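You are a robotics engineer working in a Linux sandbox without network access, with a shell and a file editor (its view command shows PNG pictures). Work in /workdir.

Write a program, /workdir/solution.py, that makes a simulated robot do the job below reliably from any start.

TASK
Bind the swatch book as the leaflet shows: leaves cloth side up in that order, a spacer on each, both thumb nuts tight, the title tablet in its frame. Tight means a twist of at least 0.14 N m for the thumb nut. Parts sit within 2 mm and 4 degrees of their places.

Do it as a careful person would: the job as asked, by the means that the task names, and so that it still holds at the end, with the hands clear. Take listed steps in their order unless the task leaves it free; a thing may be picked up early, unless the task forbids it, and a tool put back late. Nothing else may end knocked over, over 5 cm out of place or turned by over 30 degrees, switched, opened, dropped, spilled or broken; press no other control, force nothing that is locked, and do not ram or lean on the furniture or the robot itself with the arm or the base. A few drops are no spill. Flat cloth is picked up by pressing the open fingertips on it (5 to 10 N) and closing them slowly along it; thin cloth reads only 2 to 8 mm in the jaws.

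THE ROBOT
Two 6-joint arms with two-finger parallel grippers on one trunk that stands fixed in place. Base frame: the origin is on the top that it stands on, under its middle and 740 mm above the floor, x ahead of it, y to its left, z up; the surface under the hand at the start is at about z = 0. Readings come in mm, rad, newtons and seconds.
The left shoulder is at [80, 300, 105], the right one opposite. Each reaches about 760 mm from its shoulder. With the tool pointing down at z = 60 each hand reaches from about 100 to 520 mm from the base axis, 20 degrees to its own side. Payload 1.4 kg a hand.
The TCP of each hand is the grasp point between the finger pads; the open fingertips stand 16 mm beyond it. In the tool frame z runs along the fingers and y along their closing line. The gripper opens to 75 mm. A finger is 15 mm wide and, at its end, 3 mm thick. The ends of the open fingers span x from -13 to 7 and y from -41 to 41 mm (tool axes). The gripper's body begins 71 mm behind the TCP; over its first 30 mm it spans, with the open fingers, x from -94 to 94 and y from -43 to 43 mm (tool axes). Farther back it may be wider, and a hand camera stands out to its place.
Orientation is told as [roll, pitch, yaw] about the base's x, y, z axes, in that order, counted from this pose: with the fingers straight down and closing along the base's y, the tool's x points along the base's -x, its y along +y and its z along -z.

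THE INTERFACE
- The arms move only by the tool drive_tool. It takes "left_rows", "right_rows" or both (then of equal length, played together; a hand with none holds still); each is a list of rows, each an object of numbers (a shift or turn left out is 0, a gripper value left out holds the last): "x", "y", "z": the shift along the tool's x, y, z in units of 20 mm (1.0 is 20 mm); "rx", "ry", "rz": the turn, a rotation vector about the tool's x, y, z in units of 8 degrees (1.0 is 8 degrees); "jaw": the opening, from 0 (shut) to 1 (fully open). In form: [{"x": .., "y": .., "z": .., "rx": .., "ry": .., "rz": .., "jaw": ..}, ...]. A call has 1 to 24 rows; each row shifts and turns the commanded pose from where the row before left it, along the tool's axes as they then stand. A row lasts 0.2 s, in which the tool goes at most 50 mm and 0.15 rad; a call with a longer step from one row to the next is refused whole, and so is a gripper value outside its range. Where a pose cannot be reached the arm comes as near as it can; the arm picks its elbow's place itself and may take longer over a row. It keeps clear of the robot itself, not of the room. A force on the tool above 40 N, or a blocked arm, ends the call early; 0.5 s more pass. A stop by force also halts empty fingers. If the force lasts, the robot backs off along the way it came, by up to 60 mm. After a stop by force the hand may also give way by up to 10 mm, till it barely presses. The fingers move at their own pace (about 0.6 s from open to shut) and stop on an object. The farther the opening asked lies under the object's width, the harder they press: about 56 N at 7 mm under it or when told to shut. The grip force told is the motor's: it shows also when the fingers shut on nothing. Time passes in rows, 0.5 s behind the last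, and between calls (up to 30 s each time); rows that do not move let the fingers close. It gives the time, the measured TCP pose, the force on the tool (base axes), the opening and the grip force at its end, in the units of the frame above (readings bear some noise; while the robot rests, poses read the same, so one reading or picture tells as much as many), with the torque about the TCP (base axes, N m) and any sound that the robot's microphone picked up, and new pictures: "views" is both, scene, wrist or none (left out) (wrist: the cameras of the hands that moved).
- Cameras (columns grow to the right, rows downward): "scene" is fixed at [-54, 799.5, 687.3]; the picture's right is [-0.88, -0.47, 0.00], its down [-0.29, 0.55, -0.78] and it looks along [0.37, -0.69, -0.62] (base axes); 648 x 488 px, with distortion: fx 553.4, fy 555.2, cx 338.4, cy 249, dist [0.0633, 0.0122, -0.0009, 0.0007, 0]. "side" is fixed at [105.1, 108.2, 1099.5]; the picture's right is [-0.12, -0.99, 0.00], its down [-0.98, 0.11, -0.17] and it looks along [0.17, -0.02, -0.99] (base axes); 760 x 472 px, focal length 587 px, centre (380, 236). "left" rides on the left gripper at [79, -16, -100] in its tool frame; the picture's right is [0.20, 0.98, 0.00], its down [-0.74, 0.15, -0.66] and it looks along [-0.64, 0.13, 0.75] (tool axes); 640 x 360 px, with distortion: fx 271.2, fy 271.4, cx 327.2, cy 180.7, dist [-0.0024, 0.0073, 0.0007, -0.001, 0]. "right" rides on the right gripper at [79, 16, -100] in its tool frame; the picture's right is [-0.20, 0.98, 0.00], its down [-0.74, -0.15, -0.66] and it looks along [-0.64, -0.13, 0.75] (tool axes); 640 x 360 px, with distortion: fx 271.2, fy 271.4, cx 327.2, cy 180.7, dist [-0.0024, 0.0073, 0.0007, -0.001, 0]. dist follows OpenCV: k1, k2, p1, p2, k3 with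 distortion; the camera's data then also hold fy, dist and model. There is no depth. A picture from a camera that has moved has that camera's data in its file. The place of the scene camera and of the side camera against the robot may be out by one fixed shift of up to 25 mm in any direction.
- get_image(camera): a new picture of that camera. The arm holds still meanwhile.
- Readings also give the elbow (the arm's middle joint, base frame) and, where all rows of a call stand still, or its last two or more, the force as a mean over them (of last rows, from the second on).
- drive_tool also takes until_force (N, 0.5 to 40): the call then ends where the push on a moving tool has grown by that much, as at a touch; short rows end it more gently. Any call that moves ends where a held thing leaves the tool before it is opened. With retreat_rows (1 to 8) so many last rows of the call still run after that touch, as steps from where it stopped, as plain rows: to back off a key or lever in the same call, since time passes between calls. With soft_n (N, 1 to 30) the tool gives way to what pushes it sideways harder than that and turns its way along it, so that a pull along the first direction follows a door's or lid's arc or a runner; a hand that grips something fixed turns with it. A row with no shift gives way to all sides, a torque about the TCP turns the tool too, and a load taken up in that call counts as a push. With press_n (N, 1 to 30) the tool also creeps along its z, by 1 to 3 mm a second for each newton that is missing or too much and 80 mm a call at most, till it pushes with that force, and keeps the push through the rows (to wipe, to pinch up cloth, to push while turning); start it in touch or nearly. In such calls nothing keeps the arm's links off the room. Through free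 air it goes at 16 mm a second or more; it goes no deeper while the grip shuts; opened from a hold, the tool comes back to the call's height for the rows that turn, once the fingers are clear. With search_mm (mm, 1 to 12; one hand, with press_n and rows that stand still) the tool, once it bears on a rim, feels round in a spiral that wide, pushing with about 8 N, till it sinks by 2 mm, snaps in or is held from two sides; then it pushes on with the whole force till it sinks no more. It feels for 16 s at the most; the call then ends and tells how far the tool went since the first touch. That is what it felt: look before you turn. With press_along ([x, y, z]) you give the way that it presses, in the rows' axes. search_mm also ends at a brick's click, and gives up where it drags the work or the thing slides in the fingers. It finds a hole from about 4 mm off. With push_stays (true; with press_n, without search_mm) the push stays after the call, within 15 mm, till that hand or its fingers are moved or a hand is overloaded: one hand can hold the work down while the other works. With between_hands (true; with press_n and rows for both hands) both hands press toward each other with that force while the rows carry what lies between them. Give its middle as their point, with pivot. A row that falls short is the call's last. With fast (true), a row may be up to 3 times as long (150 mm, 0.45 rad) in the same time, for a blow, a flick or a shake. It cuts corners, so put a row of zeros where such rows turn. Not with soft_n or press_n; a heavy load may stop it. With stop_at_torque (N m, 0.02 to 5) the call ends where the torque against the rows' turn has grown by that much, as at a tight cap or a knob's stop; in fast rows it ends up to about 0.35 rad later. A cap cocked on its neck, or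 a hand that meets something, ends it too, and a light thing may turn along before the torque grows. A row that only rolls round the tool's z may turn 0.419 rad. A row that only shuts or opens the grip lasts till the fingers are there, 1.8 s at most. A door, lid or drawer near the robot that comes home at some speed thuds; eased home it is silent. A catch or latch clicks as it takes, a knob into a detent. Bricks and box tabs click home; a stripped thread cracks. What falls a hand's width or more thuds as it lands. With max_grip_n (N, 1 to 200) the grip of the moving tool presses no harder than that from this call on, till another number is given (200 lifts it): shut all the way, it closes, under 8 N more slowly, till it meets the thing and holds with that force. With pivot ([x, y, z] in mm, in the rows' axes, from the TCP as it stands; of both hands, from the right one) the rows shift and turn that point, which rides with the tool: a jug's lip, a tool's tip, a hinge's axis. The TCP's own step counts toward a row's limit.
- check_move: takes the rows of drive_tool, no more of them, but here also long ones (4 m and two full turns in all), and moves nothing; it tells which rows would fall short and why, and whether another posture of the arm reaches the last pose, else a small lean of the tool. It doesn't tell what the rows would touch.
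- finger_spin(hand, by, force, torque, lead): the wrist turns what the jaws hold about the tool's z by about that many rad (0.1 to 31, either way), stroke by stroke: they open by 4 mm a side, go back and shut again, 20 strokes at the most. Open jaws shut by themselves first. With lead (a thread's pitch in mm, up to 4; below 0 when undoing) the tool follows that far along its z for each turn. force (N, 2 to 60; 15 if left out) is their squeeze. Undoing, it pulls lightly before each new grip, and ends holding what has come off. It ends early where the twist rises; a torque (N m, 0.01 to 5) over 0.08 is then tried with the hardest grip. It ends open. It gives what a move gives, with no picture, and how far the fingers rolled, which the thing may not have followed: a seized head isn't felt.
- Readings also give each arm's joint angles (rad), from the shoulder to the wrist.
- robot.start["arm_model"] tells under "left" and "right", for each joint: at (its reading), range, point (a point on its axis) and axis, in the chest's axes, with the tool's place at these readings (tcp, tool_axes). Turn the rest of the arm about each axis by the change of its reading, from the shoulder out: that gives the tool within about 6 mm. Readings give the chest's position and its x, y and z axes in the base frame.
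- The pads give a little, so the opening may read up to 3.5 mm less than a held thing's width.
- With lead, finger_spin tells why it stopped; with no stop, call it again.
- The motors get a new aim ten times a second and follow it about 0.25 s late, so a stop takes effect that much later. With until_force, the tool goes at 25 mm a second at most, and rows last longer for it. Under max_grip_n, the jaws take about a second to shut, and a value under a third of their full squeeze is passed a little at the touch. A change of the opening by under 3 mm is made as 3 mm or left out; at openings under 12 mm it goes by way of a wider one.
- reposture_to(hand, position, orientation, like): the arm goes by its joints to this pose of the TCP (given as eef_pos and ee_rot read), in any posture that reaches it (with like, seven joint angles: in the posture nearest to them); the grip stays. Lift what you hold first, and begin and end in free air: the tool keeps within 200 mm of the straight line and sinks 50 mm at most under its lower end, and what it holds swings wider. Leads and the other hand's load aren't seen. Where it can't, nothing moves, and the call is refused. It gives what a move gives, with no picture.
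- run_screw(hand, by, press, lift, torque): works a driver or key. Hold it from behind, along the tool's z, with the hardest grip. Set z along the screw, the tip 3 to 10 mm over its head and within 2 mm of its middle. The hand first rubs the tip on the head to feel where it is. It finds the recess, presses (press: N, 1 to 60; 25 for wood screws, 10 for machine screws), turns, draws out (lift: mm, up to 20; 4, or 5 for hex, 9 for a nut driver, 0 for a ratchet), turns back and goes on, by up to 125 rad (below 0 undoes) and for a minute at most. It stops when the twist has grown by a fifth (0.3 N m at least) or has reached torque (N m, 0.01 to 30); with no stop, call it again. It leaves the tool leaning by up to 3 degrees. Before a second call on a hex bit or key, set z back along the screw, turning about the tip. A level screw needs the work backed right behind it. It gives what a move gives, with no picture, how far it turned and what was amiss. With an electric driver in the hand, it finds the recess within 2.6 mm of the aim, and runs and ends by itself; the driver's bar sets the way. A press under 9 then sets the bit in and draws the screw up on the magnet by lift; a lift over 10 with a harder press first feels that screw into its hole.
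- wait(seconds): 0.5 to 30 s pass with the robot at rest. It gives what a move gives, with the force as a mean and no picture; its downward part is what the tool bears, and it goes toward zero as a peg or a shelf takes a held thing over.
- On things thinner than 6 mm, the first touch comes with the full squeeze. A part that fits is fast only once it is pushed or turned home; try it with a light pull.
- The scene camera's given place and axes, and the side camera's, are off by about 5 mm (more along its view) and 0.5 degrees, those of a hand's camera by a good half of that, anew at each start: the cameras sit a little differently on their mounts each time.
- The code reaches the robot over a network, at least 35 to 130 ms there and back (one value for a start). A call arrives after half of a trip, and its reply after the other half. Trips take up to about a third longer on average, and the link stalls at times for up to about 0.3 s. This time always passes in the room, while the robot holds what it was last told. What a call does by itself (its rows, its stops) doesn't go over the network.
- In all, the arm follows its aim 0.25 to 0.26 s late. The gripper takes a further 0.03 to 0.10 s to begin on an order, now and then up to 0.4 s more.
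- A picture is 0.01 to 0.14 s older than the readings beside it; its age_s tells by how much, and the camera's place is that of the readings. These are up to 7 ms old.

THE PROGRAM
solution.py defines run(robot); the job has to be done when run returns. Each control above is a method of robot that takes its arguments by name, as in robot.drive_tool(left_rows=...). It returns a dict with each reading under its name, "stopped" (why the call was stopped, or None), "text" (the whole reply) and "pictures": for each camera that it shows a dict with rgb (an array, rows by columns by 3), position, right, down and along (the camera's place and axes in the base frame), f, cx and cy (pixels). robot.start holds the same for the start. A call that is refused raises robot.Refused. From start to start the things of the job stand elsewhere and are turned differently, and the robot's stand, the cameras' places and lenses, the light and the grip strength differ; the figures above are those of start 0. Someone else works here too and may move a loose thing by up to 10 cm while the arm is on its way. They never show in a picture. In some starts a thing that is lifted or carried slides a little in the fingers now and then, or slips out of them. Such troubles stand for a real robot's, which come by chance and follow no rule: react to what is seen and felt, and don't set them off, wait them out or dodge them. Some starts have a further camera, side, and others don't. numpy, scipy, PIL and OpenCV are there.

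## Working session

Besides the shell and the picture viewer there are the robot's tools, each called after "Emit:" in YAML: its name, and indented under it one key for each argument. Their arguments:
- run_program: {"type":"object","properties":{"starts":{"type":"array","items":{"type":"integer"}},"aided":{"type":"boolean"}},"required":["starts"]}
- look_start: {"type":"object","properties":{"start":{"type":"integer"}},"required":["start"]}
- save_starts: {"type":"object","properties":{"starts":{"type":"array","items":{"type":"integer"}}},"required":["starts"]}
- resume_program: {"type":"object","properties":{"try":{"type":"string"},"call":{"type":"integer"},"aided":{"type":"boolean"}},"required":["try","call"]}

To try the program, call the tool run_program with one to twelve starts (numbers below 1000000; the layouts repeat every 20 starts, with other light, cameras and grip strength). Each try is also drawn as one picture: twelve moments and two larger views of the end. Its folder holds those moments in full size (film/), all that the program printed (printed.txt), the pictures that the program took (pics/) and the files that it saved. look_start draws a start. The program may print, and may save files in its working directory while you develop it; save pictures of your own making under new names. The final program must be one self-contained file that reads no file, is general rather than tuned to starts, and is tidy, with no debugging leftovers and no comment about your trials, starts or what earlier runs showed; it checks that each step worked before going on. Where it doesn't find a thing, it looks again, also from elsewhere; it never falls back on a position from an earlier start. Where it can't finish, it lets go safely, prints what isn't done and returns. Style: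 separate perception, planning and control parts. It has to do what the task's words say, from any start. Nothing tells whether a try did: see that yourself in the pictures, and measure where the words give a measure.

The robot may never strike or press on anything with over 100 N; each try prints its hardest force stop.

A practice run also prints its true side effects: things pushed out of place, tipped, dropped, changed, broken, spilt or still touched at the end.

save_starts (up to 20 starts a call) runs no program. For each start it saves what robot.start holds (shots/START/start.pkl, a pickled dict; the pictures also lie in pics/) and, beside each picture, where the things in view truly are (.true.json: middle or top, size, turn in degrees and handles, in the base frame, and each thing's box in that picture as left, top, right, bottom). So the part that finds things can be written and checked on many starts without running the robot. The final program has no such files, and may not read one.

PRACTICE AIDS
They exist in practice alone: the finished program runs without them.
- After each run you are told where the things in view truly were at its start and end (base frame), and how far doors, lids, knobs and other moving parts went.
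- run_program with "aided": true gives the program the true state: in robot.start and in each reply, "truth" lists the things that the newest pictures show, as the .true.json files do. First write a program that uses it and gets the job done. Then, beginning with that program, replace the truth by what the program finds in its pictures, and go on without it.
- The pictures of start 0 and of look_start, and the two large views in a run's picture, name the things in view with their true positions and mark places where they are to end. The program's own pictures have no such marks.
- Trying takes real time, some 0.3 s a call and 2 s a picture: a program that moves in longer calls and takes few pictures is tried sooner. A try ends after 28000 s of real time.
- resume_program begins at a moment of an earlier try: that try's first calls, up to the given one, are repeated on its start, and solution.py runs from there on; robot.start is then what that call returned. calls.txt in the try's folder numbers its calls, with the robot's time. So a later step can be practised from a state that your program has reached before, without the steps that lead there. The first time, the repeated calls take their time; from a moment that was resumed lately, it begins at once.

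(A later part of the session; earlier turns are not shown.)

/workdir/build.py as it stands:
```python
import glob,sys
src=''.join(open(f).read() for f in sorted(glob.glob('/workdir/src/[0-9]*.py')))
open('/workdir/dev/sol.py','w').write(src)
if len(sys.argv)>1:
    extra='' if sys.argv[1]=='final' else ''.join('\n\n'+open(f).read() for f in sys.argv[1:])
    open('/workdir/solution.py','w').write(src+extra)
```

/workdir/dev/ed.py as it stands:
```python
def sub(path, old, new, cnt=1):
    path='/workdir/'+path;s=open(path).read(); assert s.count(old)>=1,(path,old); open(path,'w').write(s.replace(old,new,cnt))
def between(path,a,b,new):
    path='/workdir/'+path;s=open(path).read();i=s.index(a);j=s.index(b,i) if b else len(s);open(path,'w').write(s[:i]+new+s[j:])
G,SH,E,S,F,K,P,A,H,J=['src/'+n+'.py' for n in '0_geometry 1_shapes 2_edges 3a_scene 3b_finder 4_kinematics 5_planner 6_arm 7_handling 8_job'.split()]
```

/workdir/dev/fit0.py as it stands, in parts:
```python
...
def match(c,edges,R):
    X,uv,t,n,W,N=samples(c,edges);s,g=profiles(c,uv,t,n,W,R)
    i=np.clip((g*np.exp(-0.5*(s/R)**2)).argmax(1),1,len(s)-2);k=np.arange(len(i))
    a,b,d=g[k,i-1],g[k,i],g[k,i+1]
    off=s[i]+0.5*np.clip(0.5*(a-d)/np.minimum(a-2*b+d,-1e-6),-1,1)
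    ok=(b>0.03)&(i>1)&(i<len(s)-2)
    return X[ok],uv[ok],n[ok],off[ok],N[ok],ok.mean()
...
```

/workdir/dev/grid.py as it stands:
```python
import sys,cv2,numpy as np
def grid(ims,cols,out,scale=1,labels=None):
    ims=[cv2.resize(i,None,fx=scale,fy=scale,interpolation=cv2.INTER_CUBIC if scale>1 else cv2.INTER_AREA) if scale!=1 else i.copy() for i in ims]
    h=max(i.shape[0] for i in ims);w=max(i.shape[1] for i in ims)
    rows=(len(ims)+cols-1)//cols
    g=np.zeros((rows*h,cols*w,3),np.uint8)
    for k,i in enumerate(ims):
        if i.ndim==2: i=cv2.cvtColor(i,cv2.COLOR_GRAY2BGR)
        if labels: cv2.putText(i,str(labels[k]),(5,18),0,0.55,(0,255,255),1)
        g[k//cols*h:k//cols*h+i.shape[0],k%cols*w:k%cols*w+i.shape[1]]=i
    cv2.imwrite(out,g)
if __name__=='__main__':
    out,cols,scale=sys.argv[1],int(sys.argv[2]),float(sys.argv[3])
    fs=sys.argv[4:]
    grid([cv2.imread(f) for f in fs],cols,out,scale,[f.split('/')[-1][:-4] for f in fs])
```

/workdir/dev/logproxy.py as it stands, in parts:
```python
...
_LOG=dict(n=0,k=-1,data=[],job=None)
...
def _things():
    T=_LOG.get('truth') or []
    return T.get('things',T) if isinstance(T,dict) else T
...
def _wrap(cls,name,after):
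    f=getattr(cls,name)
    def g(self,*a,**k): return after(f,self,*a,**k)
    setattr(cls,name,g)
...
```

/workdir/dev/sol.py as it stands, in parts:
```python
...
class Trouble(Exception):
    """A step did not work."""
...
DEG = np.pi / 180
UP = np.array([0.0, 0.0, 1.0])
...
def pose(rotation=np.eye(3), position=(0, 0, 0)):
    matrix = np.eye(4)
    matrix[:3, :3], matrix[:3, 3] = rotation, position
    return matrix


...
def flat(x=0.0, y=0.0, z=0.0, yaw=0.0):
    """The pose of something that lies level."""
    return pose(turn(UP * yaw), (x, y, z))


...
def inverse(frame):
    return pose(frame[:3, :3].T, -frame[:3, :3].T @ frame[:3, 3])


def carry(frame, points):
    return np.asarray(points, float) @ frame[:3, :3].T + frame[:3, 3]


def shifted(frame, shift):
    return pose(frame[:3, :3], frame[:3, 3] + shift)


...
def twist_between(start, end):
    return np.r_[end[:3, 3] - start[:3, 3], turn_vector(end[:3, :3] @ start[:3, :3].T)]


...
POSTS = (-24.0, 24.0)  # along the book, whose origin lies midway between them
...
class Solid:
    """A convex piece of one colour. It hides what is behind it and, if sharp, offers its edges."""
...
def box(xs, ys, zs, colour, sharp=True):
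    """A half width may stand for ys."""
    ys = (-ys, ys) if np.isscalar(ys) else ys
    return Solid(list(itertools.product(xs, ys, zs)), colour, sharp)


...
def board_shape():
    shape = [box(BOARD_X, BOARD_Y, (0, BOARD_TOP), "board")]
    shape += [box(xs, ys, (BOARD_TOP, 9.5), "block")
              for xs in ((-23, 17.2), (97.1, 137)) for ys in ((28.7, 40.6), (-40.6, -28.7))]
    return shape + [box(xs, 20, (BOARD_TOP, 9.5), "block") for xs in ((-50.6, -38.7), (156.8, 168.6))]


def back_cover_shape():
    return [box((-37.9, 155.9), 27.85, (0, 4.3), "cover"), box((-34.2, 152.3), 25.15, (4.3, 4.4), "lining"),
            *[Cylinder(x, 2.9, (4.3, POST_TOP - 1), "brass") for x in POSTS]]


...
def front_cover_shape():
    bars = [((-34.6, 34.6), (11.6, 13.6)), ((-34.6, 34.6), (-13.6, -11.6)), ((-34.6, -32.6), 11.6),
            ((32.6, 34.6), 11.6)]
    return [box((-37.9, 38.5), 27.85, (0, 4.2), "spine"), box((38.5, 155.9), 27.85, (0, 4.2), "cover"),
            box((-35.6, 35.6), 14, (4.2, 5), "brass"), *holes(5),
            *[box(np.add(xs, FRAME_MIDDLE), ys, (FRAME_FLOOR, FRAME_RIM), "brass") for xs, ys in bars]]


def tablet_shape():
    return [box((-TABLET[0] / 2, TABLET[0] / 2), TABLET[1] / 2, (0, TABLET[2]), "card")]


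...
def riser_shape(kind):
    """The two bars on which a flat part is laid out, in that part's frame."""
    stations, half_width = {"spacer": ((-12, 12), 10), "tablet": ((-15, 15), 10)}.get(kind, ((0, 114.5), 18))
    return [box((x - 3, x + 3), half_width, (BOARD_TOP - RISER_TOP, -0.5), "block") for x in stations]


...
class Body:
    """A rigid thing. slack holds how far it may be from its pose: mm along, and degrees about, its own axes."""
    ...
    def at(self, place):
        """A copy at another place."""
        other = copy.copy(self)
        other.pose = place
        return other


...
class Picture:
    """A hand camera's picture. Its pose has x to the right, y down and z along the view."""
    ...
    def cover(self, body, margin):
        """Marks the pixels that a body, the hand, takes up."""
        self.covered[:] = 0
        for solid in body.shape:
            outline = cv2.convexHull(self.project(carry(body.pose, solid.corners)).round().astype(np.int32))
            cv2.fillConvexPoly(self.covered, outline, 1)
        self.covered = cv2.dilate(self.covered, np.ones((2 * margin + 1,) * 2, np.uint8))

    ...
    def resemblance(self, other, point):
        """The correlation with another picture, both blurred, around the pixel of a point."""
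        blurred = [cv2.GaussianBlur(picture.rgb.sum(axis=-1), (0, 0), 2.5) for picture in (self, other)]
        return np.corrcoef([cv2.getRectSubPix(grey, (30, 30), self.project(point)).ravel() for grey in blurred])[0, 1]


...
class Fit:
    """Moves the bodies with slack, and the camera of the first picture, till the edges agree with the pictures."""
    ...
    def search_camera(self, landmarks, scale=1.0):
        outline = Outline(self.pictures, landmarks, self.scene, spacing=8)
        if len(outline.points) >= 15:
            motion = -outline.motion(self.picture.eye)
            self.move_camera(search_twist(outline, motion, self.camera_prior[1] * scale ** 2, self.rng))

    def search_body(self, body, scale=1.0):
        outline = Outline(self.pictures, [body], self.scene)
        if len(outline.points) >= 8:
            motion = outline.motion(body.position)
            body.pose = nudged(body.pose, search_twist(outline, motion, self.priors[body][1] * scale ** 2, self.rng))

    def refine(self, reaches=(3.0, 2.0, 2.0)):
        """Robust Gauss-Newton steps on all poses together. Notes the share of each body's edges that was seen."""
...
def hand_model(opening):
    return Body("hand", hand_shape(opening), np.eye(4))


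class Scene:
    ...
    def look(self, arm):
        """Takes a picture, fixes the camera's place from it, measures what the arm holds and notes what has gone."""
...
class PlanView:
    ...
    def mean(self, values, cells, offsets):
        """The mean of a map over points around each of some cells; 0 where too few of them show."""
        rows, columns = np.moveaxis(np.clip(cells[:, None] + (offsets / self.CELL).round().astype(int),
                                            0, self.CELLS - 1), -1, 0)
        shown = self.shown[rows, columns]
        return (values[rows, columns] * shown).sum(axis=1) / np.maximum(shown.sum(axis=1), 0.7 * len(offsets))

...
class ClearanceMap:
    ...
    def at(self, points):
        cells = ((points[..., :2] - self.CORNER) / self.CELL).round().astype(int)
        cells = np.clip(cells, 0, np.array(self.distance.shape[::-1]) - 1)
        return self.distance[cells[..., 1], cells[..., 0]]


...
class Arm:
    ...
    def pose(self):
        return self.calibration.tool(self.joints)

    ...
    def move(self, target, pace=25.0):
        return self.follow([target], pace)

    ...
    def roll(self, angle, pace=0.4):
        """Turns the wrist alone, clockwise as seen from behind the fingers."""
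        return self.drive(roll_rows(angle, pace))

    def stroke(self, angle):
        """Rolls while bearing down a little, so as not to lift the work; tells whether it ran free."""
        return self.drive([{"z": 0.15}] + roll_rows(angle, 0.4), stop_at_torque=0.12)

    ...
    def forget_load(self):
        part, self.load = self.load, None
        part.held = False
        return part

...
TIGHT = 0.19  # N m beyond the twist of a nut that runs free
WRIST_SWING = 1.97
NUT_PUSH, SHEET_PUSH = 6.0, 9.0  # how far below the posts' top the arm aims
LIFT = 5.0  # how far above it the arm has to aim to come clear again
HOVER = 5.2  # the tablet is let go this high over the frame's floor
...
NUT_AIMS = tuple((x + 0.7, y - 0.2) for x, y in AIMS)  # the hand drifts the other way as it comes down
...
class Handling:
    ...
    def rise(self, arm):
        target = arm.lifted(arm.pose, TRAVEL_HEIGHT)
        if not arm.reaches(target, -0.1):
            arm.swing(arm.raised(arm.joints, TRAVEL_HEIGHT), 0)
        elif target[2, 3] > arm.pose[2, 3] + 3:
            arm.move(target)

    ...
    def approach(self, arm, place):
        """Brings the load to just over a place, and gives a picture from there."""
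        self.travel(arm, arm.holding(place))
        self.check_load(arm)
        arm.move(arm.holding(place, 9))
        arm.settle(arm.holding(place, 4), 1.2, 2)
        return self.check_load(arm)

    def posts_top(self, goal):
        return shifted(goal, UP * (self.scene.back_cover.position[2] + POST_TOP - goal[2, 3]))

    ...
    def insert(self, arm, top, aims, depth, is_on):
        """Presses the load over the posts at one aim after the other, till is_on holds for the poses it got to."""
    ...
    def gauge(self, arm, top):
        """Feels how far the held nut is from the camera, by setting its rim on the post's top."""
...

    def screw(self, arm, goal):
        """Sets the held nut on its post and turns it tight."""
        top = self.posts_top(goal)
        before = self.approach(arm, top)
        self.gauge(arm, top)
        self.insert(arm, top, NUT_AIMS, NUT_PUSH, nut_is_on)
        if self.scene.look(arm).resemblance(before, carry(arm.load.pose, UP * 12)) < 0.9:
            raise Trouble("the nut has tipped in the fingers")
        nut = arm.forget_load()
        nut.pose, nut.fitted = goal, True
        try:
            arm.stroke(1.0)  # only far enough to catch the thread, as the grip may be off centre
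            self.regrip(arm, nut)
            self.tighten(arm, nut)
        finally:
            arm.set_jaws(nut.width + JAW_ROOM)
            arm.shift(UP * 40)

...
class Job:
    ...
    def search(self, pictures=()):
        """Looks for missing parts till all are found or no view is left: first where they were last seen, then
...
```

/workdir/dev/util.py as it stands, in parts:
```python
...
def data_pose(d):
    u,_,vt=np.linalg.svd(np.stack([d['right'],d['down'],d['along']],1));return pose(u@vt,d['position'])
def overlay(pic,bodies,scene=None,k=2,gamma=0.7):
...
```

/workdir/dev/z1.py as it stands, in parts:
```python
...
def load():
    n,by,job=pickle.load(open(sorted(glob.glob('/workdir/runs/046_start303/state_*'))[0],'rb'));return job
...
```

```bash
cd /workdir && cat > dev/z12.py <<'EOF'
from util import *
from PIL import Image
by=90;book=flat(330,by+57,0,-90*DEG)
def moved(shape,T): return [Solid(carry(T,s.corners),s.colour) for s in shape]
sh=board_shape()
for dy in (215,305,395,-305,-395,-215): sh+=moved(riser_shape('leaf'),inverse(book)@flat(353,by+dy,14))
for dy in (160,270,380,-270,-380): sh+=moved(riser_shape('spacer'),inverse(book)@flat(255,by+dy,14,-90*DEG))
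sh+=moved(tablet_shape(),inverse(book)@flat(455,by+80,14,-90*DEG))
board=Body('board',sh,book)
pile=back_cover_shape()[:1]+[box((-38,152),27,(4.3,31.3),'card')]+moved(front_cover_shape()[:3],flat(z=31.3))
ims=[]
for n in sys.argv[1].split(','):
    f=glob.glob(f'/workdir/runs/051_start600/pics/{n}_*.png')[0];d=json.load(open(f[:-3]+'json'));d['rgb']=np.array(Image.open(f).convert('RGB'))
    best=None
    for seed in range(8):
        pic=Picture(d,data_pose(d))
        mount=pose(np.array([[.2,.98,0],[-.74,.15,-.66],[-.64,.13,.75]]).T,(79,-16,-100))
        for op in (21,46):
            c=pic.covered.copy();pic.cover(hand_model(op).at(pic.pose@inverse(mount)),10);pic.covered|=c
        b=Body('pile',pile,shifted(book,UP*6),((4,1,1.5),(0.5,0.8,0.7)))
        cov=np.diag(np.r_[[6]*3,[2.5*DEG]*3]**2)
        fit=Fit([pic],cov,[board,b]);fit.rng=np.random.default_rng(seed);fit.search_camera([board,b]);fit.search_camera([board],0.3);fit.search_body(b);fit.refine();fit.refine()
        if best is None or fit.share>best[0]: best=(fit.share,pic,b,fit)
    s,pic,b,fit=best
    print(n,'%.2f'%s,[round(v,2) for v in fit.support.values()],twist_between(shifted(book,UP*6),b.pose)*[1,1,1,57,57,57])
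    ims.append(overlay(pic,[board,b],k=1))
while len(ims)%3: ims.append(ims[0]*0)
cv2.imwrite('/tmp/m.png',np.vstack([np.hstack(ims[i:i+3]) for i in range(0,len(ims),3)]))
EOF
cd dev && OMP_NUM_THREADS=1 timeout 500 python z12.py 664,669,680,692,703,712,725,736,743,754,762,846,849,869,940
```

```text
664 0.87 [np.float64(0.92), np.float64(0.83)] [-0.04  2.16  3.06  1.41  0.33 -0.2 ]
669 0.75 [np.float64(0.97), np.float64(0.5)] [ 0.2   3.81  3.6  -0.38  0.45  0.02]
680 0.71 [np.float64(0.92), np.float64(0.53)] [-0.75  5.02  2.27 -0.5   0.2  -0.37]
692 0.71 [np.float64(0.91), np.float64(0.54)] [-0.7   5.26  2.45 -0.55  0.18 -0.27]
703 0.70 [np.float64(0.9), np.float64(0.47)] [ 1.06  3.05  2.82 -0.84  0.48 -0.78]
712 0.69 [np.float64(0.9), np.float64(0.44)] [ 0.02  3.95  3.1  -0.47  0.47 -0.43]
725 0.65 [np.float64(0.9), np.float64(0.44)] [-0.09 -0.73  3.72 -0.1   0.03 -0.22]
736 0.68 [np.float64(0.9), np.float64(0.5)] [-0.22  6.16  3.29 -0.51  0.22 -0.17]
743 0.71 [np.float64(0.92), np.float64(0.48)] [ 0.92  3.36  2.9  -1.11  0.59 -0.73]
754 0.70 [np.float64(0.91), np.float64(0.52)] [-0.12  4.97  3.5  -0.62  0.19 -0.08]
762 0.76 [np.float64(0.96), np.float64(0.48)] [ 0.29  0.23  3.66 -0.48  0.49  0.2 ]
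846 0.83 [np.float64(0.89), np.float64(0.78)] [ 0.39  3.76  3.17  1.55  0.14 -0.42]
849 0.81 [np.float64(0.87), np.float64(0.77)] [ 0.35  3.72  3.45  1.65 -0.12 -0.37]
869 0.73 [np.float64(0.94), np.float64(0.46)] [-0.18  0.61  2.23 -0.66 -0.03 -0.18]
940 0.76 [np.float64(0.95), np.float64(0.51)] [-0.33  2.13  2.43 -0.63 -0.07 -0.11]
```

```bash
cd /workdir && cat > solution.py <<'EOF'
def run(robot):
    s = robot.start
    print({k: v for k, v in s.items() if k.startswith("left")})
    r = robot.get_image(camera="left")
    T = r["truth"]
    T = T.get("things", T) if isinstance(T, dict) else T
    for t in T:
        if "nut" in t["name"] or "back" in t["name"]:
            print(t["name"], t.get("centre"), t.get("yaw"), t.get("tilt"))
EOF
```

```text
(no output)
```

Emit:
resume_program:
  try: "051_start600"
  call: 713
  aided: true

```text
start 600: the program ran to its end; ended at 1003 s after 1 calls; force stops 0; side effects: sw nut1 is still touched; picture: runs/052_start600/film.png
truly, at the start (base frame, mm): red swatch leaf middle [410.0, -215.0, 17.0], turned 0.0 degrees; card spacer middle [255.0, 470.0, 16.0], turned -90.0 degrees; yellow swatch leaf middle [410.0, 305.0, 17.0], turned 0.0 degrees; card spacer middle [255.0, 360.0, 16.0], turned -90.0 degrees; green swatch leaf middle [410.0, -305.0, 17.0], turned 0.0 degrees; card spacer middle [255.0, 250.0, 16.0], turned -90.0 degrees; blue swatch leaf middle [410.0, 485.0, 17.0], turned 0.0 degrees; card spacer middle [255.0, -180.0, 16.0], turned -90.0 degrees; purple swatch leaf middle [410.0, 395.0, 17.0], turned 0.0 degrees; card spacer middle [255.0, -290.0, 16.0], turned -90.0 degrees; front cover middle [412.0, -125.0, 18.0], turned 0.0 degrees; title tablet middle [455.0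, 170.0, 17.0], turned -90.0 degrees; thumb nut middle [472.0, 90.0, 13.0], turned 7.0 degrees; thumb nut middle [391.0, 118.0, 13.0], turned 172.0 degrees; binding board middle [370.0, 90.0, 7.0], turned -90.0 degrees; back cover middle [330.0, 88.0, 28.0], turned -90.0 degrees
truly, at the end (base frame, mm): red swatch leaf middle [330.0, 94.0, 15.0], turned -91.0 degrees; card spacer middle [331.0, 150.0, 28.0], turned -90.0 degrees; yellow swatch leaf middle [330.0, 93.0, 20.0], turned -90.0 degrees; card spacer middle [331.0, 150.0, 22.0], turned -90.0 degrees; green swatch leaf middle [330.0, 93.0, 26.0], turned -90.0 degrees; card spacer middle [331.0, 150.0, 17.0], turned -91.0 degrees; blue swatch leaf middle [330.0, 93.0, 31.0], turned -90.0 degrees; card spacer middle [331.0, 150.0, 33.0], turned -90.0 degrees; purple swatch leaf middle [329.0, 94.0, 37.0], turned -91.0 degrees; card spacer middle [330.0, 151.0, 39.0], turned -91.0 degrees; front cover middle [330.0, 91.0, 43.0], turned -90.0 degrees; title tablet middle [455.0, 170.0, 17.0], turned -90.0 degrees; thumb nut middle [472.0, 90.0, 13.0], turned 7.0 degrees; thumb nut middle [331.0, 174.0, 53.0], turned 62.0 degrees; back cover middle [330.0, 91.0, 30.0], turned -90.0 degrees; binding board middle [370.0, 90.0, 7.0], turned -90.0 degrees
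{'left_eef_pos': [331.0, 173.7, 58.2], 'left_ee_rot': [0.042, -0.04, 1.63], 'left_contact_force': [3.5, 0.1, 1.0], 'left_mean force': [-0.19, 0.07, -0.2], 'left_ft_torque': [0.05, -0.03, -0.08], 'left_gripper_width': 21.2, 'left_grasp_force': 21.9, 'left_joint angles': [0.312, 0.115, 0.0, 1.967, 1.114, 1.593, 1.944], 'left_elbow': [108.0, 285.0, 367.0], "left joints allow a turn about the tool's z of": [4.189, 0.0]}
thumb nut [472.0, 90.0, 13.0] 7.0 0
thumb nut [331.0, 174.0, 53.0] 62.0 1
back cover [330.0, 91.0, 30.0] -90.0 1
```

```bash
cd /workdir && python build.py final && cmp solution.py dev/solution_051.py && echo restored && wc -l solution.py
```

```text
restored
2176 solution.py
```

```bash
cd /workdir && cat > dev/z13.py <<'EOF'
import glob,re,numpy as np
np.set_printoptions(precision=1,suppress=True,linewidth=200)
rows=[]
for f in sorted(glob.glob('/workdir/runs/04[4-9]_*/log.txt')+glob.glob('/workdir/runs/050*/log.txt')):
    seq=None
    for l in open(f):
        m=re.search(r'== screw \w+ nut t \S+ \[(.*?)\]',l)
        if m: goal=np.array(m[1].split(),float)[:3];seq=[];rows.append((f.split('/')[-2],seq))
        m=re.match(r'\s+roll (\d+) ([\d.]+) (\S+)->(\S+) (\w+) \[(.*?)\] F \[(.*?)\]',l)
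        if m and float(m[2])>1.2 and seq is not None: seq.append(np.r_[np.array(m[6].split(),float)-goal-(0,0,21.5),np.array(m[7].split(','),float)])
A=np.vstack([s for _,s in rows if s]);print(len(A),A.mean(0),A.std(0),A.min(0),A.max(0))
for n,s in rows:
    if s: s=np.array(s);print(n,'z',s[:,2],'y',s[:,1].mean().round(1),'Fz',s[:,5])
EOF
python dev/z13.py | cut -c1-190 | head -70
```

```text
695 [ 0.1 -0.5 -1.8  0.9 -1.4  1.9] [1.1 1.1 1.1 2.7 2.8 1.5] [-2.9 -3.5 -4.8 -5.2 -7.1 -1.6] [3.4 3.3 1.8 5.8 5.7 6.1]
046_start300 z [-1.1 -3.9 -3.2 -2.6 -3.2 -3.1 -2.4 -3.1 -2.7] y -1.9 Fz [ 1.1  3.3  4.8  2.   2.6  3.7  3.9  3.7 -0.8]
046_start300 z [-1.8 -2.4 -1.6 -4.  -1.  -1.1 -3.  -0.1 -1.5] y -1.9 Fz [3.  3.4 2.4 3.4 3.5 2.8 1.1 3.9 0. ]
046_start301 z [-2.3 -1.2 -0.4 -2.9  0.3 -2.7 -1.9 -1.6 -2.8] y -0.5 Fz [ 1.8  0.1  0.5  3.9  0.1  0.5  1.1  0.9 -0.2]
046_start301 z [-0.9 -2.7 -0.1 -2.3 -0.4 -1.8 -0.2 -1.9  0.1] y -0.3 Fz [ 2.   1.1  2.5  1.  -0.1  0.6  2.5  1.7  0. ]
046_start302 z [-1.5 -1.8 -1.2 -3.  -3.1 -1.1 -1.6 -2.3 -2.7] y -0.2 Fz [ 4.1  2.7  3.8  3.2  4.3  2.5  0.9  4.8 -1.2]
046_start302 z [-2.7 -3.6 -1.  -2.4 -3.7 -1.7 -0.7 -2.5 -2.4] y -0.2 Fz [ 2.7  3.8  4.7  1.7  3.7  3.1  3.4  3.3 -0.5]
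046_start303 z [-1.9 -0.8 -1.2 -0.3 -1.8 -2.4 -2.9 -2.4 -1.6] y -2.1 Fz [ 0.5  3.9  3.1  4.2  0.8  0.6 -0.4  3.4 -0.6]
046_start303 z [-2.3 -2.5 -2.4 -3.  -1.2 -3.3 -2.1 -1.5 -0.7] y -2.1 Fz [ 1.6  3.7  0.5  1.9  2.3  0.4  2.   2.4 -1. ]
046_start304 z [ 0.2 -1.4 -3.2 -2.5 -1.4 -0.9 -1.4 -0.5 -2.9] y -0.8 Fz [ 1.9  2.5 -0.7  1.9  0.6  1.1  2.2  2.6 -0.4]
046_start304 z [-1.1 -0.4 -2.1 -1.   0.2 -2.  -1.6 -0.2 -0.2] y -0.7 Fz [ 0.9  3.4 -0.2  0.8 -0.4  1.2  1.   3.   1. ]
046_start305 z [-4.8 -3.6 -3.3 -2.1 -1.6 -2.3 -2.8 -2.8 -3.1 -2. ] y 1.1 Fz [ 0.1  3.9  2.7  4.7  3.1  4.4  1.5  4.9  2.2 -0.2]
046_start305 z [-2.8 -2.8 -3.1 -3.5 -2.2 -1.9  0.5 -3.7 -0.9] y 0.4 Fz [ 2.1  0.4  0.3  3.9  2.6  2.8  4.9  2.6 -0.9]
046_start306 z [-0.4 -2.3 -1.6 -2.4 -0.4 -3.3 -1.3 -0.4 -2. ] y -0.3 Fz [ 0.1  1.6  1.8  0.6 -0.2  2.1  1.9  4.3  0. ]
046_start306 z [-1.7 -2.3 -2.8 -1.7 -1.1 -2.4 -0.8 -2.1  0. ] y 0.1 Fz [ 2.3  0.3  1.2 -0.2  2.1  2.6  1.1  2.2  0.1]
046_start307 z [-0.2 -3.7 -2.5 -0.1 -1.9 -2.5 -2.  -2.3 -2.7  0.7] y -0.2 Fz [-0.7  1.5  2.3  1.4  0.1  2.4  1.4  1.1  2.1  0.3]
046_start307 z [-1.6 -1.6 -2.8 -2.9 -0.7 -0.3 -1.4 -1.9 -3.7 -2.8] y -0.0 Fz [ 0.8  0.7  0.8  0.5  1.7  1.5 -0.3 -0.4 -0.2  1.4]
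046_start308 z [-3.2 -3.9 -2.  -3.  -0.6 -2.2  1.  -2.8 -2.5] y 0.0 Fz [ 2.9  3.8  2.3  6.1  2.7  4.5  4.3  3.5 -0.2]
046_start308 z [-1.2 -1.7 -3.7 -2.2 -2.9 -2.3 -2.5 -3.4 -1.2] y -0.2 Fz [0.8 1.6 3.  0.7 4.1 3.9 3.2 3.3 0. ]
046_start309 z [-2.  -2.6 -2.  -2.3 -2.2 -1.9 -1.5 -2.4 -1.1] y -1.4 Fz [2.3 0.4 3.3 3.6 1.4 2.4 1.  0.2 0. ]
046_start309 z [-2.4 -2.5 -1.3 -1.5 -2.7 -2.3 -2.  -1.9 -1.4] y -0.7 Fz [ 4.3  4.2  0.3  2.6  3.8  1.1  3.2  2.  -0.3]
046_start310 z [-3.1 -0.8 -3.8 -2.2 -0.4 -0.9 -1.5 -1.2 -2.6] y -0.9 Fz [ 1.3  0.4  1.5  3.6  1.7  3.   2.2  2.5 -1.3]
046_start310 z [-1.4 -1.8 -0.6 -3.5 -1.1 -3.  -2.7 -0.6 -3.4] y -0.8 Fz [ 2.5  1.9  0.3  2.1  0.5  0.6  0.3  3.1 -1.2]
046_start311 z [-3.  -1.9 -2.9 -1.1 -3.5 -2.6 -2.8 -1.  -1.9] y -0.2 Fz [ 0.3  2.8  2.4  2.3  1.9 -0.6  2.1  2.9  0.4]
046_start311 z [-1.2  1.3 -2.3 -0.1 -0.6 -3.8 -1.   0.6  0.6] y 0.4 Fz [ 2.4  1.8  0.6  2.1 -0.6  2.2  2.6  1.7  1. ]
048_start314 z [-0.3 -2.4 -0.4 -3.  -2.4 -1.6 -2.1 -2.3  0.8] y 1.6 Fz [ 0.1 -0.2  2.9  1.9  2.8  0.3  3.   1.4  0.4]
048_start314 z [-1.7  1.4 -0.3 -2.5  1.1 -1.7 -1.3  1.7 -2.7  0.7 -0.7] y 2.4 Fz [1.9 2.6 1.5 1.  1.  0.  1.4 1.7 0.1 1.9 1.1]
048_start316 z [-2.1  0.  -3.9  0.2 -1.3 -0.5 -2.6 -2.7 -2. ] y 0.1 Fz [1.4 3.8 2.3 2.4 2.3 2.9 4.5 0.8 0.7]
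048_start316 z [-1.1 -1.5 -0.8 -1.1 -1.2  0.3 -1.1  0.1 -0.7] y 1.3 Fz [3.7 3.2 2.8 0.5 1.1 3.1 2.2 3.5 0.3]
048_start441 z [-0.7 -4.1 -1.3 -1.4 -2.4 -0.9 -3.3 -1.2 -1.8] y -0.8 Fz [ 0.1  0.2 -0.8  0.8  1.5 -0.5 -0.2  1.2  0.2]
048_start441 z [-2.3 -0.5 -0.7 -1.  -2.  -2.6 -0.9 -0.4  0.5] y -0.7 Fz [ 1.2  0.2  2.3 -0.7 -0.3  1.2  1.7  2.8  0.2]
049_start316 z [-3.6 -2.9 -1.4 -2.1 -3.  -1.  -2.5 -0.8 -1.4] y 0.1 Fz [ 1.4  4.   5.6  3.5  2.5  1.   3.2  3.2 -0.2]
049_start316 z [ 0.2 -2.2  1.6 -0.7 -2.5 -1.6 -0.6 -4.1 -2.9 -0.5] y 0.3 Fz [3.2 5.3 2.9 4.1 0.9 1.5 1.5 1.9 3.6 1. ]
049_start500 z [-0.9 -1.6 -0.7 -1.8 -3.5 -3.6 -2.  -1.4 -1. ] y -1.7 Fz [ 1.3  2.3  2.8  2.7  3.7  5.5  1.3  0.7 -1.2]
049_start500 z [-0.4 -2.1 -1.7 -3.  -1.8 -2.7 -4.1 -2.6 -1.3] y -1.9 Fz [ 3.8  2.9  4.7  2.8  0.4  2.4  4.8  1.9 -0.2]
049_start501 z [-3.3 -0.2 -2.6 -1.2 -1.9 -1.8 -3.4 -1.9 -1.3] y -0.6 Fz [-0.2  0.   2.7  0.8  1.1  0.2 -0.2  2.  -0.4]
049_start501 z [-0.6 -1.9 -0.6 -1.7 -1.4 -1.8 -1.7  0.1 -1.2] y -0.5 Fz [ 1.4  1.6  2.   1.5  1.7 -0.6  0.  -0.3 -0.5]
049_start502 z [-2.7 -1.5 -1.2 -2.3 -1.   0.1 -1.5 -3.1 -0.8] y 0.4 Fz [ 1.1  4.1  2.7  4.3  4.2  2.1  3.8  4.1 -0.9]
049_start502 z [-1.9 -0.6 -1.2 -2.4 -1.4 -1.5 -2.6 -1.6 -0.8] y 0.4 Fz [ 2.2  3.2  2.3  3.   3.6  2.   4.8  4.  -0.5]
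049_start503 z [-2.3 -3.  -3.4 -2.4 -1.7 -3.2 -1.2 -2.3  0.2] y -2.0 Fz [ 0.7  2.4  2.3  0.6  4.3  2.2 -0.1  3.5 -1.6]
049_start503 z [-3.3 -1.5 -1.6 -1.  -2.4 -3.2 -3.2 -2.8 -3.5] y -1.7 Fz [ 2.5  2.8  3.5  1.9 -0.3  0.8  0.7  1.1 -0.3]
049_start504 z [-2.2 -1.7 -3.1 -1.5 -2.1 -2.4 -0.9 -3.1 -2.4] y -0.2 Fz [ 0.7  2.   2.2  1.7 -0.1  3.4  1.2 -0.1  0.7]
049_start504 z [-2.2  0.4 -2.7  0.9 -1.  -1.4 -1.5 -2.6 -0.6  0.6] y -0.3 Fz [ 1.  -0.8  2.   2.1  2.4  1.9  0.5  0.1  1.4  1.2]
049_start505 z [-1.5 -0.3 -2.7 -2.2 -2.  -2.  -2.9 -1.4 -2.5] y -0.4 Fz [0.  3.3 3.6 1.1 2.3 2.8 3.6 2.1 0.2]
049_start505 z [-2.1 -2.7 -0.8 -1.4 -2.8 -2.7 -1.6 -1.5 -2.3] y -1.0 Fz [ 3.2  4.8  3.1  3.8  4.6  4.2  0.8 -0.4  0.1]
049_start506 z [-0.2 -1.6 -3.  -2.6 -2.3 -1.8 -2.3 -1.1 -3.1] y -0.4 Fz [ 0.1  1.6 -0.6 -0.2  2.6  2.5  1.4  0.7 -0.6]
049_start506 z [-2.2 -0.5 -1.7  0.9 -1.4 -2.  -1.5 -1.4  0.8] y -0.1 Fz [ 1.3  1.4 -0.3  4.   0.9  2.   1.8  1.3  0.1]
049_start507 z [-1.3 -1.6 -1.4 -1.9 -1.8 -0.2 -1.7 -2.3 -3. ] y -0.3 Fz [3.1 1.9 3.5 1.5 0.8 2.3 2.8 0.8 0.1]
049_start507 z [-1.9 -0.5 -1.6 -1.3 -0.3 -1.   0.6  0.6 -1.7] y -0.7 Fz [ 1.5  1.4  0.6  2.8  1.7  1.   2.8  0.9 -0.6]
049_start508 z [-1.7 -3.8 -2.6 -2.2 -2.7 -3.4 -3.3 -3.  -3.5] y -1.2 Fz [1.  3.4 0.7 1.1 4.3 4.3 2.5 3.1 0.2]
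049_start508 z [-2.6 -1.  -2.  -1.8 -1.5 -0.8 -1.2 -1.8 -2.9] y -1.1 Fz [3.3 1.6 3.  3.3 1.6 3.9 4.7 2.6 0. ]
049_start509 z [-1.8 -3.  -1.9 -2.4 -3.1 -2.8 -3.5 -3.5 -3.2] y -2.4 Fz [ 2.   1.8  4.1  3.   3.9 -0.3  2.4  0.9 -0.8]
049_start509 z [-2.1 -3.3 -0.2 -1.9 -1.2 -1.5 -1.6 -0.1 -3. ] y -1.7 Fz [ 2.2 -0.3  0.6  2.8  2.8  1.8  2.9  2.2 -0.3]
049_start510 z [-2.6 -0.8 -2.4 -2.4 -2.8 -3.2 -2.6 -3.1 -2.8] y -1.5 Fz [ 0.9  2.8  2.6 -0.5  1.1  2.4  2.8 -0.6  0.8]
049_start510 z [-2.9 -3.2 -2.3 -1.9  0.4 -2.4 -2.4  0.  -2.3 -0.2] y -1.1 Fz [-0.5  2.6  0.1  0.2  2.2  3.1  0.6  2.2  3.1  0.3]
050_start511 z [-2.  -2.5 -2.7  0.5 -2.2 -2.4  0.5 -2.9 -2.8] y -1.1 Fz [ 2.2  4.2  1.   3.   3.   3.   2.9  0.  -0.7]
050_start511 z [-1.8 -1.8 -0.6 -2.3 -2.  -0.3 -1.3 -0.6 -1.1] y -1.1 Fz [ 0.1  2.2  1.6  2.1  1.5  3.2  1.9  2.8 -0.2]
050_start512 z [-0.4 -3.5 -1.8 -1.8 -1.  -1.6 -2.2 -2.2 -1.4] y -0.0 Fz [0.4 2.4 2.4 2.2 2.3 0.3 3.1 0.3 0.3]
050_start512 z [-2.1 -1.6 -2.6 -2.  -0.5 -2.  -2.3 -0.7 -1.5  0.5] y 0.4 Fz [ 2.1 -0.1 -0.3  3.1  0.4  2.2  1.2  3.6  2.1  1.2]
050_start513 z [-1.4 -2.7 -2.1 -2.6 -2.6 -2.7 -0.7 -1.6 -2.8 -2.2] y -0.1 Fz [ 1.4  1.9  0.1  2.8  2.9  3.   2.1  2.1  0.7 -0.1]
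050_start513 z [-1.9 -1.5 -0.4 -3.  -2.9 -2.4 -0.5 -1.  -2.5] y -0.5 Fz [ 2.3  1.9  4.8  2.3  1.8  4.7  3.4  2.4 -0.1]
050_start514 z [-1.  -1.5 -2.4 -2.7  0.4 -1.1 -1.5 -3.2 -1.5] y -0.2 Fz [ 3.1  0.4  1.3  3.4  0.9  4.5  0.1  2.6 -0.6]
050_start514 z [-1.1 -2.8  0.   0.4 -0.4  1.8 -0.3 -1.2  0.5] y -0.0 Fz [2.1 2.4 3.7 2.2 3.  1.7 2.1 1.8 0.1]
050_start515 z [-1.1 -2.  -0.9 -2.9 -1.2 -1.3 -1.7 -2.8 -1.7] y 0.2 Fz [2.3 2.7 3.  2.9 2.6 3.1 2.6 2.9 0.5]
050_start515 z [-0.2 -2.1  0.6 -2.7 -1.6 -3.4 -2.3 -2.3 -2.8] y 0.3 Fz [2.3 2.3 4.  3.1 2.7 2.3 2.3 2.5 0.3]
050_start516 z [-0.5 -1.2 -3.1 -2.8 -2.  -1.3 -3.2 -0.7 -0.1] y 0.5 Fz [ 4.2  2.7  3.9  3.8 -0.4  1.2  2.7  3.6  1. ]
050_start516 z [-2.4 -1.8 -2.4 -2.4 -2.5 -1.5 -0.9 -2.7 -2. ] y 0.4 Fz [ 4.1  3.6 -0.6  3.  -0.1  3.2  2.8  4.   0.3]
050_start517 z [-2.7 -3.5 -0.8 -2.7 -3.4 -2.8 -1.1 -2.7 -2.2] y 0.4 Fz [ 4.2  4.8  6.1  6.1  3.6  4.5  0.6  1.4 -0.5]
050_start517 z [-3.  -0.3 -0.9 -0.3 -1.   0.7 -2.2 -3.1  0.1] y 0.1 Fz [ 4.2  2.3  1.3  4.8  5.1  4.1  4.9  1.9 -1. ]
050_start518 z [-1.8 -1.5 -2.2 -0.4 -3.2 -3.  -1.9 -1.6 -1.1] y -0.8 Fz [1.2 2.5 0.6 3.3 3.2 1.2 2.3 3.  0.7]
```

```bash
cd /workdir/dev && (OMP_NUM_THREADS=1 timeout 500 python z12.py 557,561,567,575,582,589,596 > /tmp/a.txt & OMP_NUM_THREADS=1 timeout 500 python z12.py 603,611,612,646,649,655,663 > /tmp/b.txt; wait); cat /tmp/a.txt /tmp/b.txt
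```

```text
557 0.89 [np.float64(0.96), np.float64(0.84)] [ 0.04  1.2   0.63  0.6  -0.04  0.42]
561 0.87 [np.float64(0.94), np.float64(0.8)] [ 0.2   0.8   0.32  0.46 -0.71  0.49]
567 0.85 [np.float64(0.94), np.float64(0.78)] [ 0.1   1.    0.49  0.54 -0.25  0.41]
575 0.90 [np.float64(0.98), np.float64(0.82)] [ 0.93  0.36 -0.26  0.28 -0.3   0.  ]
582 0.91 [np.float64(0.98), np.float64(0.85)] [ 0.57  0.66  0.33  0.54 -0.12  0.12]
589 0.91 [np.float64(0.98), np.float64(0.86)] [ 0.55  0.64  0.17  0.47 -0.19  0.13]
596 0.92 [np.float64(0.98), np.float64(0.85)] [ 0.45  0.74  0.3   0.51 -0.25  0.16]
603 0.92 [np.float64(0.98), np.float64(0.86)] [ 0.44  0.71  0.18  0.44 -0.17  0.15]
611 0.88 [np.float64(0.92), np.float64(0.84)] [ 0.48 -0.35  0.81  0.61 -0.34  0.12]
612 0.88 [np.float64(0.92), np.float64(0.84)] [ 0.47 -0.35  0.78  0.63 -0.32  0.12]
646 0.88 [np.float64(0.93), np.float64(0.84)] [ 0.24  3.13  3.7   1.81 -0.1  -0.14]
649 0.86 [np.float64(0.92), np.float64(0.81)] [ 0.32  3.02  3.28  1.51 -0.55 -0.12]
655 0.86 [np.float64(0.92), np.float64(0.81)] [ 0.32  3.04  3.46  1.62 -0.55 -0.1 ]
663 0.87 [np.float64(0.92), np.float64(0.83)] [-0.11  2.16  3.15  1.44  0.35 -0.18]
```

```bash
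cd /workdir && cp -r src src_051 && cd dev && cat > e125.py <<'EOF'
from ed import *
sub(H,'''    def screw(self, arm, goal):
        """Sets the held nut on its post and turns it tight."""
        top = self.posts_top(goal)
        before = self.approach(arm, top)
        self.gauge(arm, top)
        self.insert(arm, top, NUT_AIMS, NUT_PUSH, nut_is_on)
        if self.scene.look(arm).resemblance(before, carry(arm.load.pose, UP * 12)) < 0.9:
            raise Trouble("the nut has tipped in the fingers")
        nut = arm.forget_load()
''','''    def set_on_post(self, arm, top):
        """Sets the held nut upright on its post. Failing that, it is unscrewed, as it might else lift the book."""
        before = self.approach(arm, top)
        try:
            self.gauge(arm, top)
            self.insert(arm, top, NUT_AIMS, NUT_PUSH, nut_is_on)
            if self.scene.look(arm).resemblance(before, carry(arm.load.pose, UP * 12)) < 0.9:
                raise Trouble("the nut has tipped in the fingers")
        except Trouble:
            if arm.load:
                arm.roll(-UNSCREW)
                arm.move(shifted(arm.pose @ flat(yaw=-UNSCREW), UP * (NUT_PUSH + LIFT)), 5)
            raise

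    def screw(self, arm, goal):
        """Sets the held nut on its post and turns it tight."""
        self.set_on_post(arm, self.posts_top(goal))
        nut = arm.forget_load()
''')
sub(H,'''WRIST_SWING = 1.97
''','''WRIST_SWING = 1.97
UNSCREW = 0.6  # rad that free a nut which has only just caught the thread
''')
EOF
python e125.py && cd .. && cat dev/logproxy.py > dev/exp_withdraw.py && cat >> dev/exp_withdraw.py <<'EOF'
_X=dict(k=0)
def _tell(arm,tag):
    F=arm.reply.get(arm.side+'_contact_force');arm.robot.get_image(camera=arm.side)
    print('X',_X['k'],tag,'F',F,[(t['name'][:5],t['centre'],t['yaw'],t['tilt']) for t in _things() if 'back' in t['name'] or ('nut' in t['name'] and t['centre'][2]>40)])
def _res(f,self,*a):
    r=f(self,*a);arm=[a for a in _LOG['job'].arms if a.load][0];_X['k']+=1;_tell(arm,'on %.2f'%r)
    if _X['k'] in (2,3): arm.stroke(0.3);_tell(arm,'turned in')
    return 0.0
_wrap(Picture,'resemblance',_res)
def _setp(f,self,arm,top):
    try: return f(self,arm,top)
    except Trouble:
        _tell(arm,'unscrewed');self.rise(arm);_tell(arm,'risen')
        if _X['k']>=4: raise RuntimeError('experiment over')
        raise
_wrap(Handling,'set_on_post',_setp)
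def _bind(self,order): self.mount('nut',self.scene.back_cover,flat(POSTS[0],0,36.3),self.handling.screw)
Job.bind=_bind
EOF
python build.py dev/exp_withdraw.py && python -c "
import solution,inspect
print(inspect.getsource(solution.flat))"
```

```text
def flat(x=0.0, y=0.0, z=0.0, yaw=0.0):
    """The pose of something that lies level."""
    return pose(turn(UP * yaw), (x, y, z))
```

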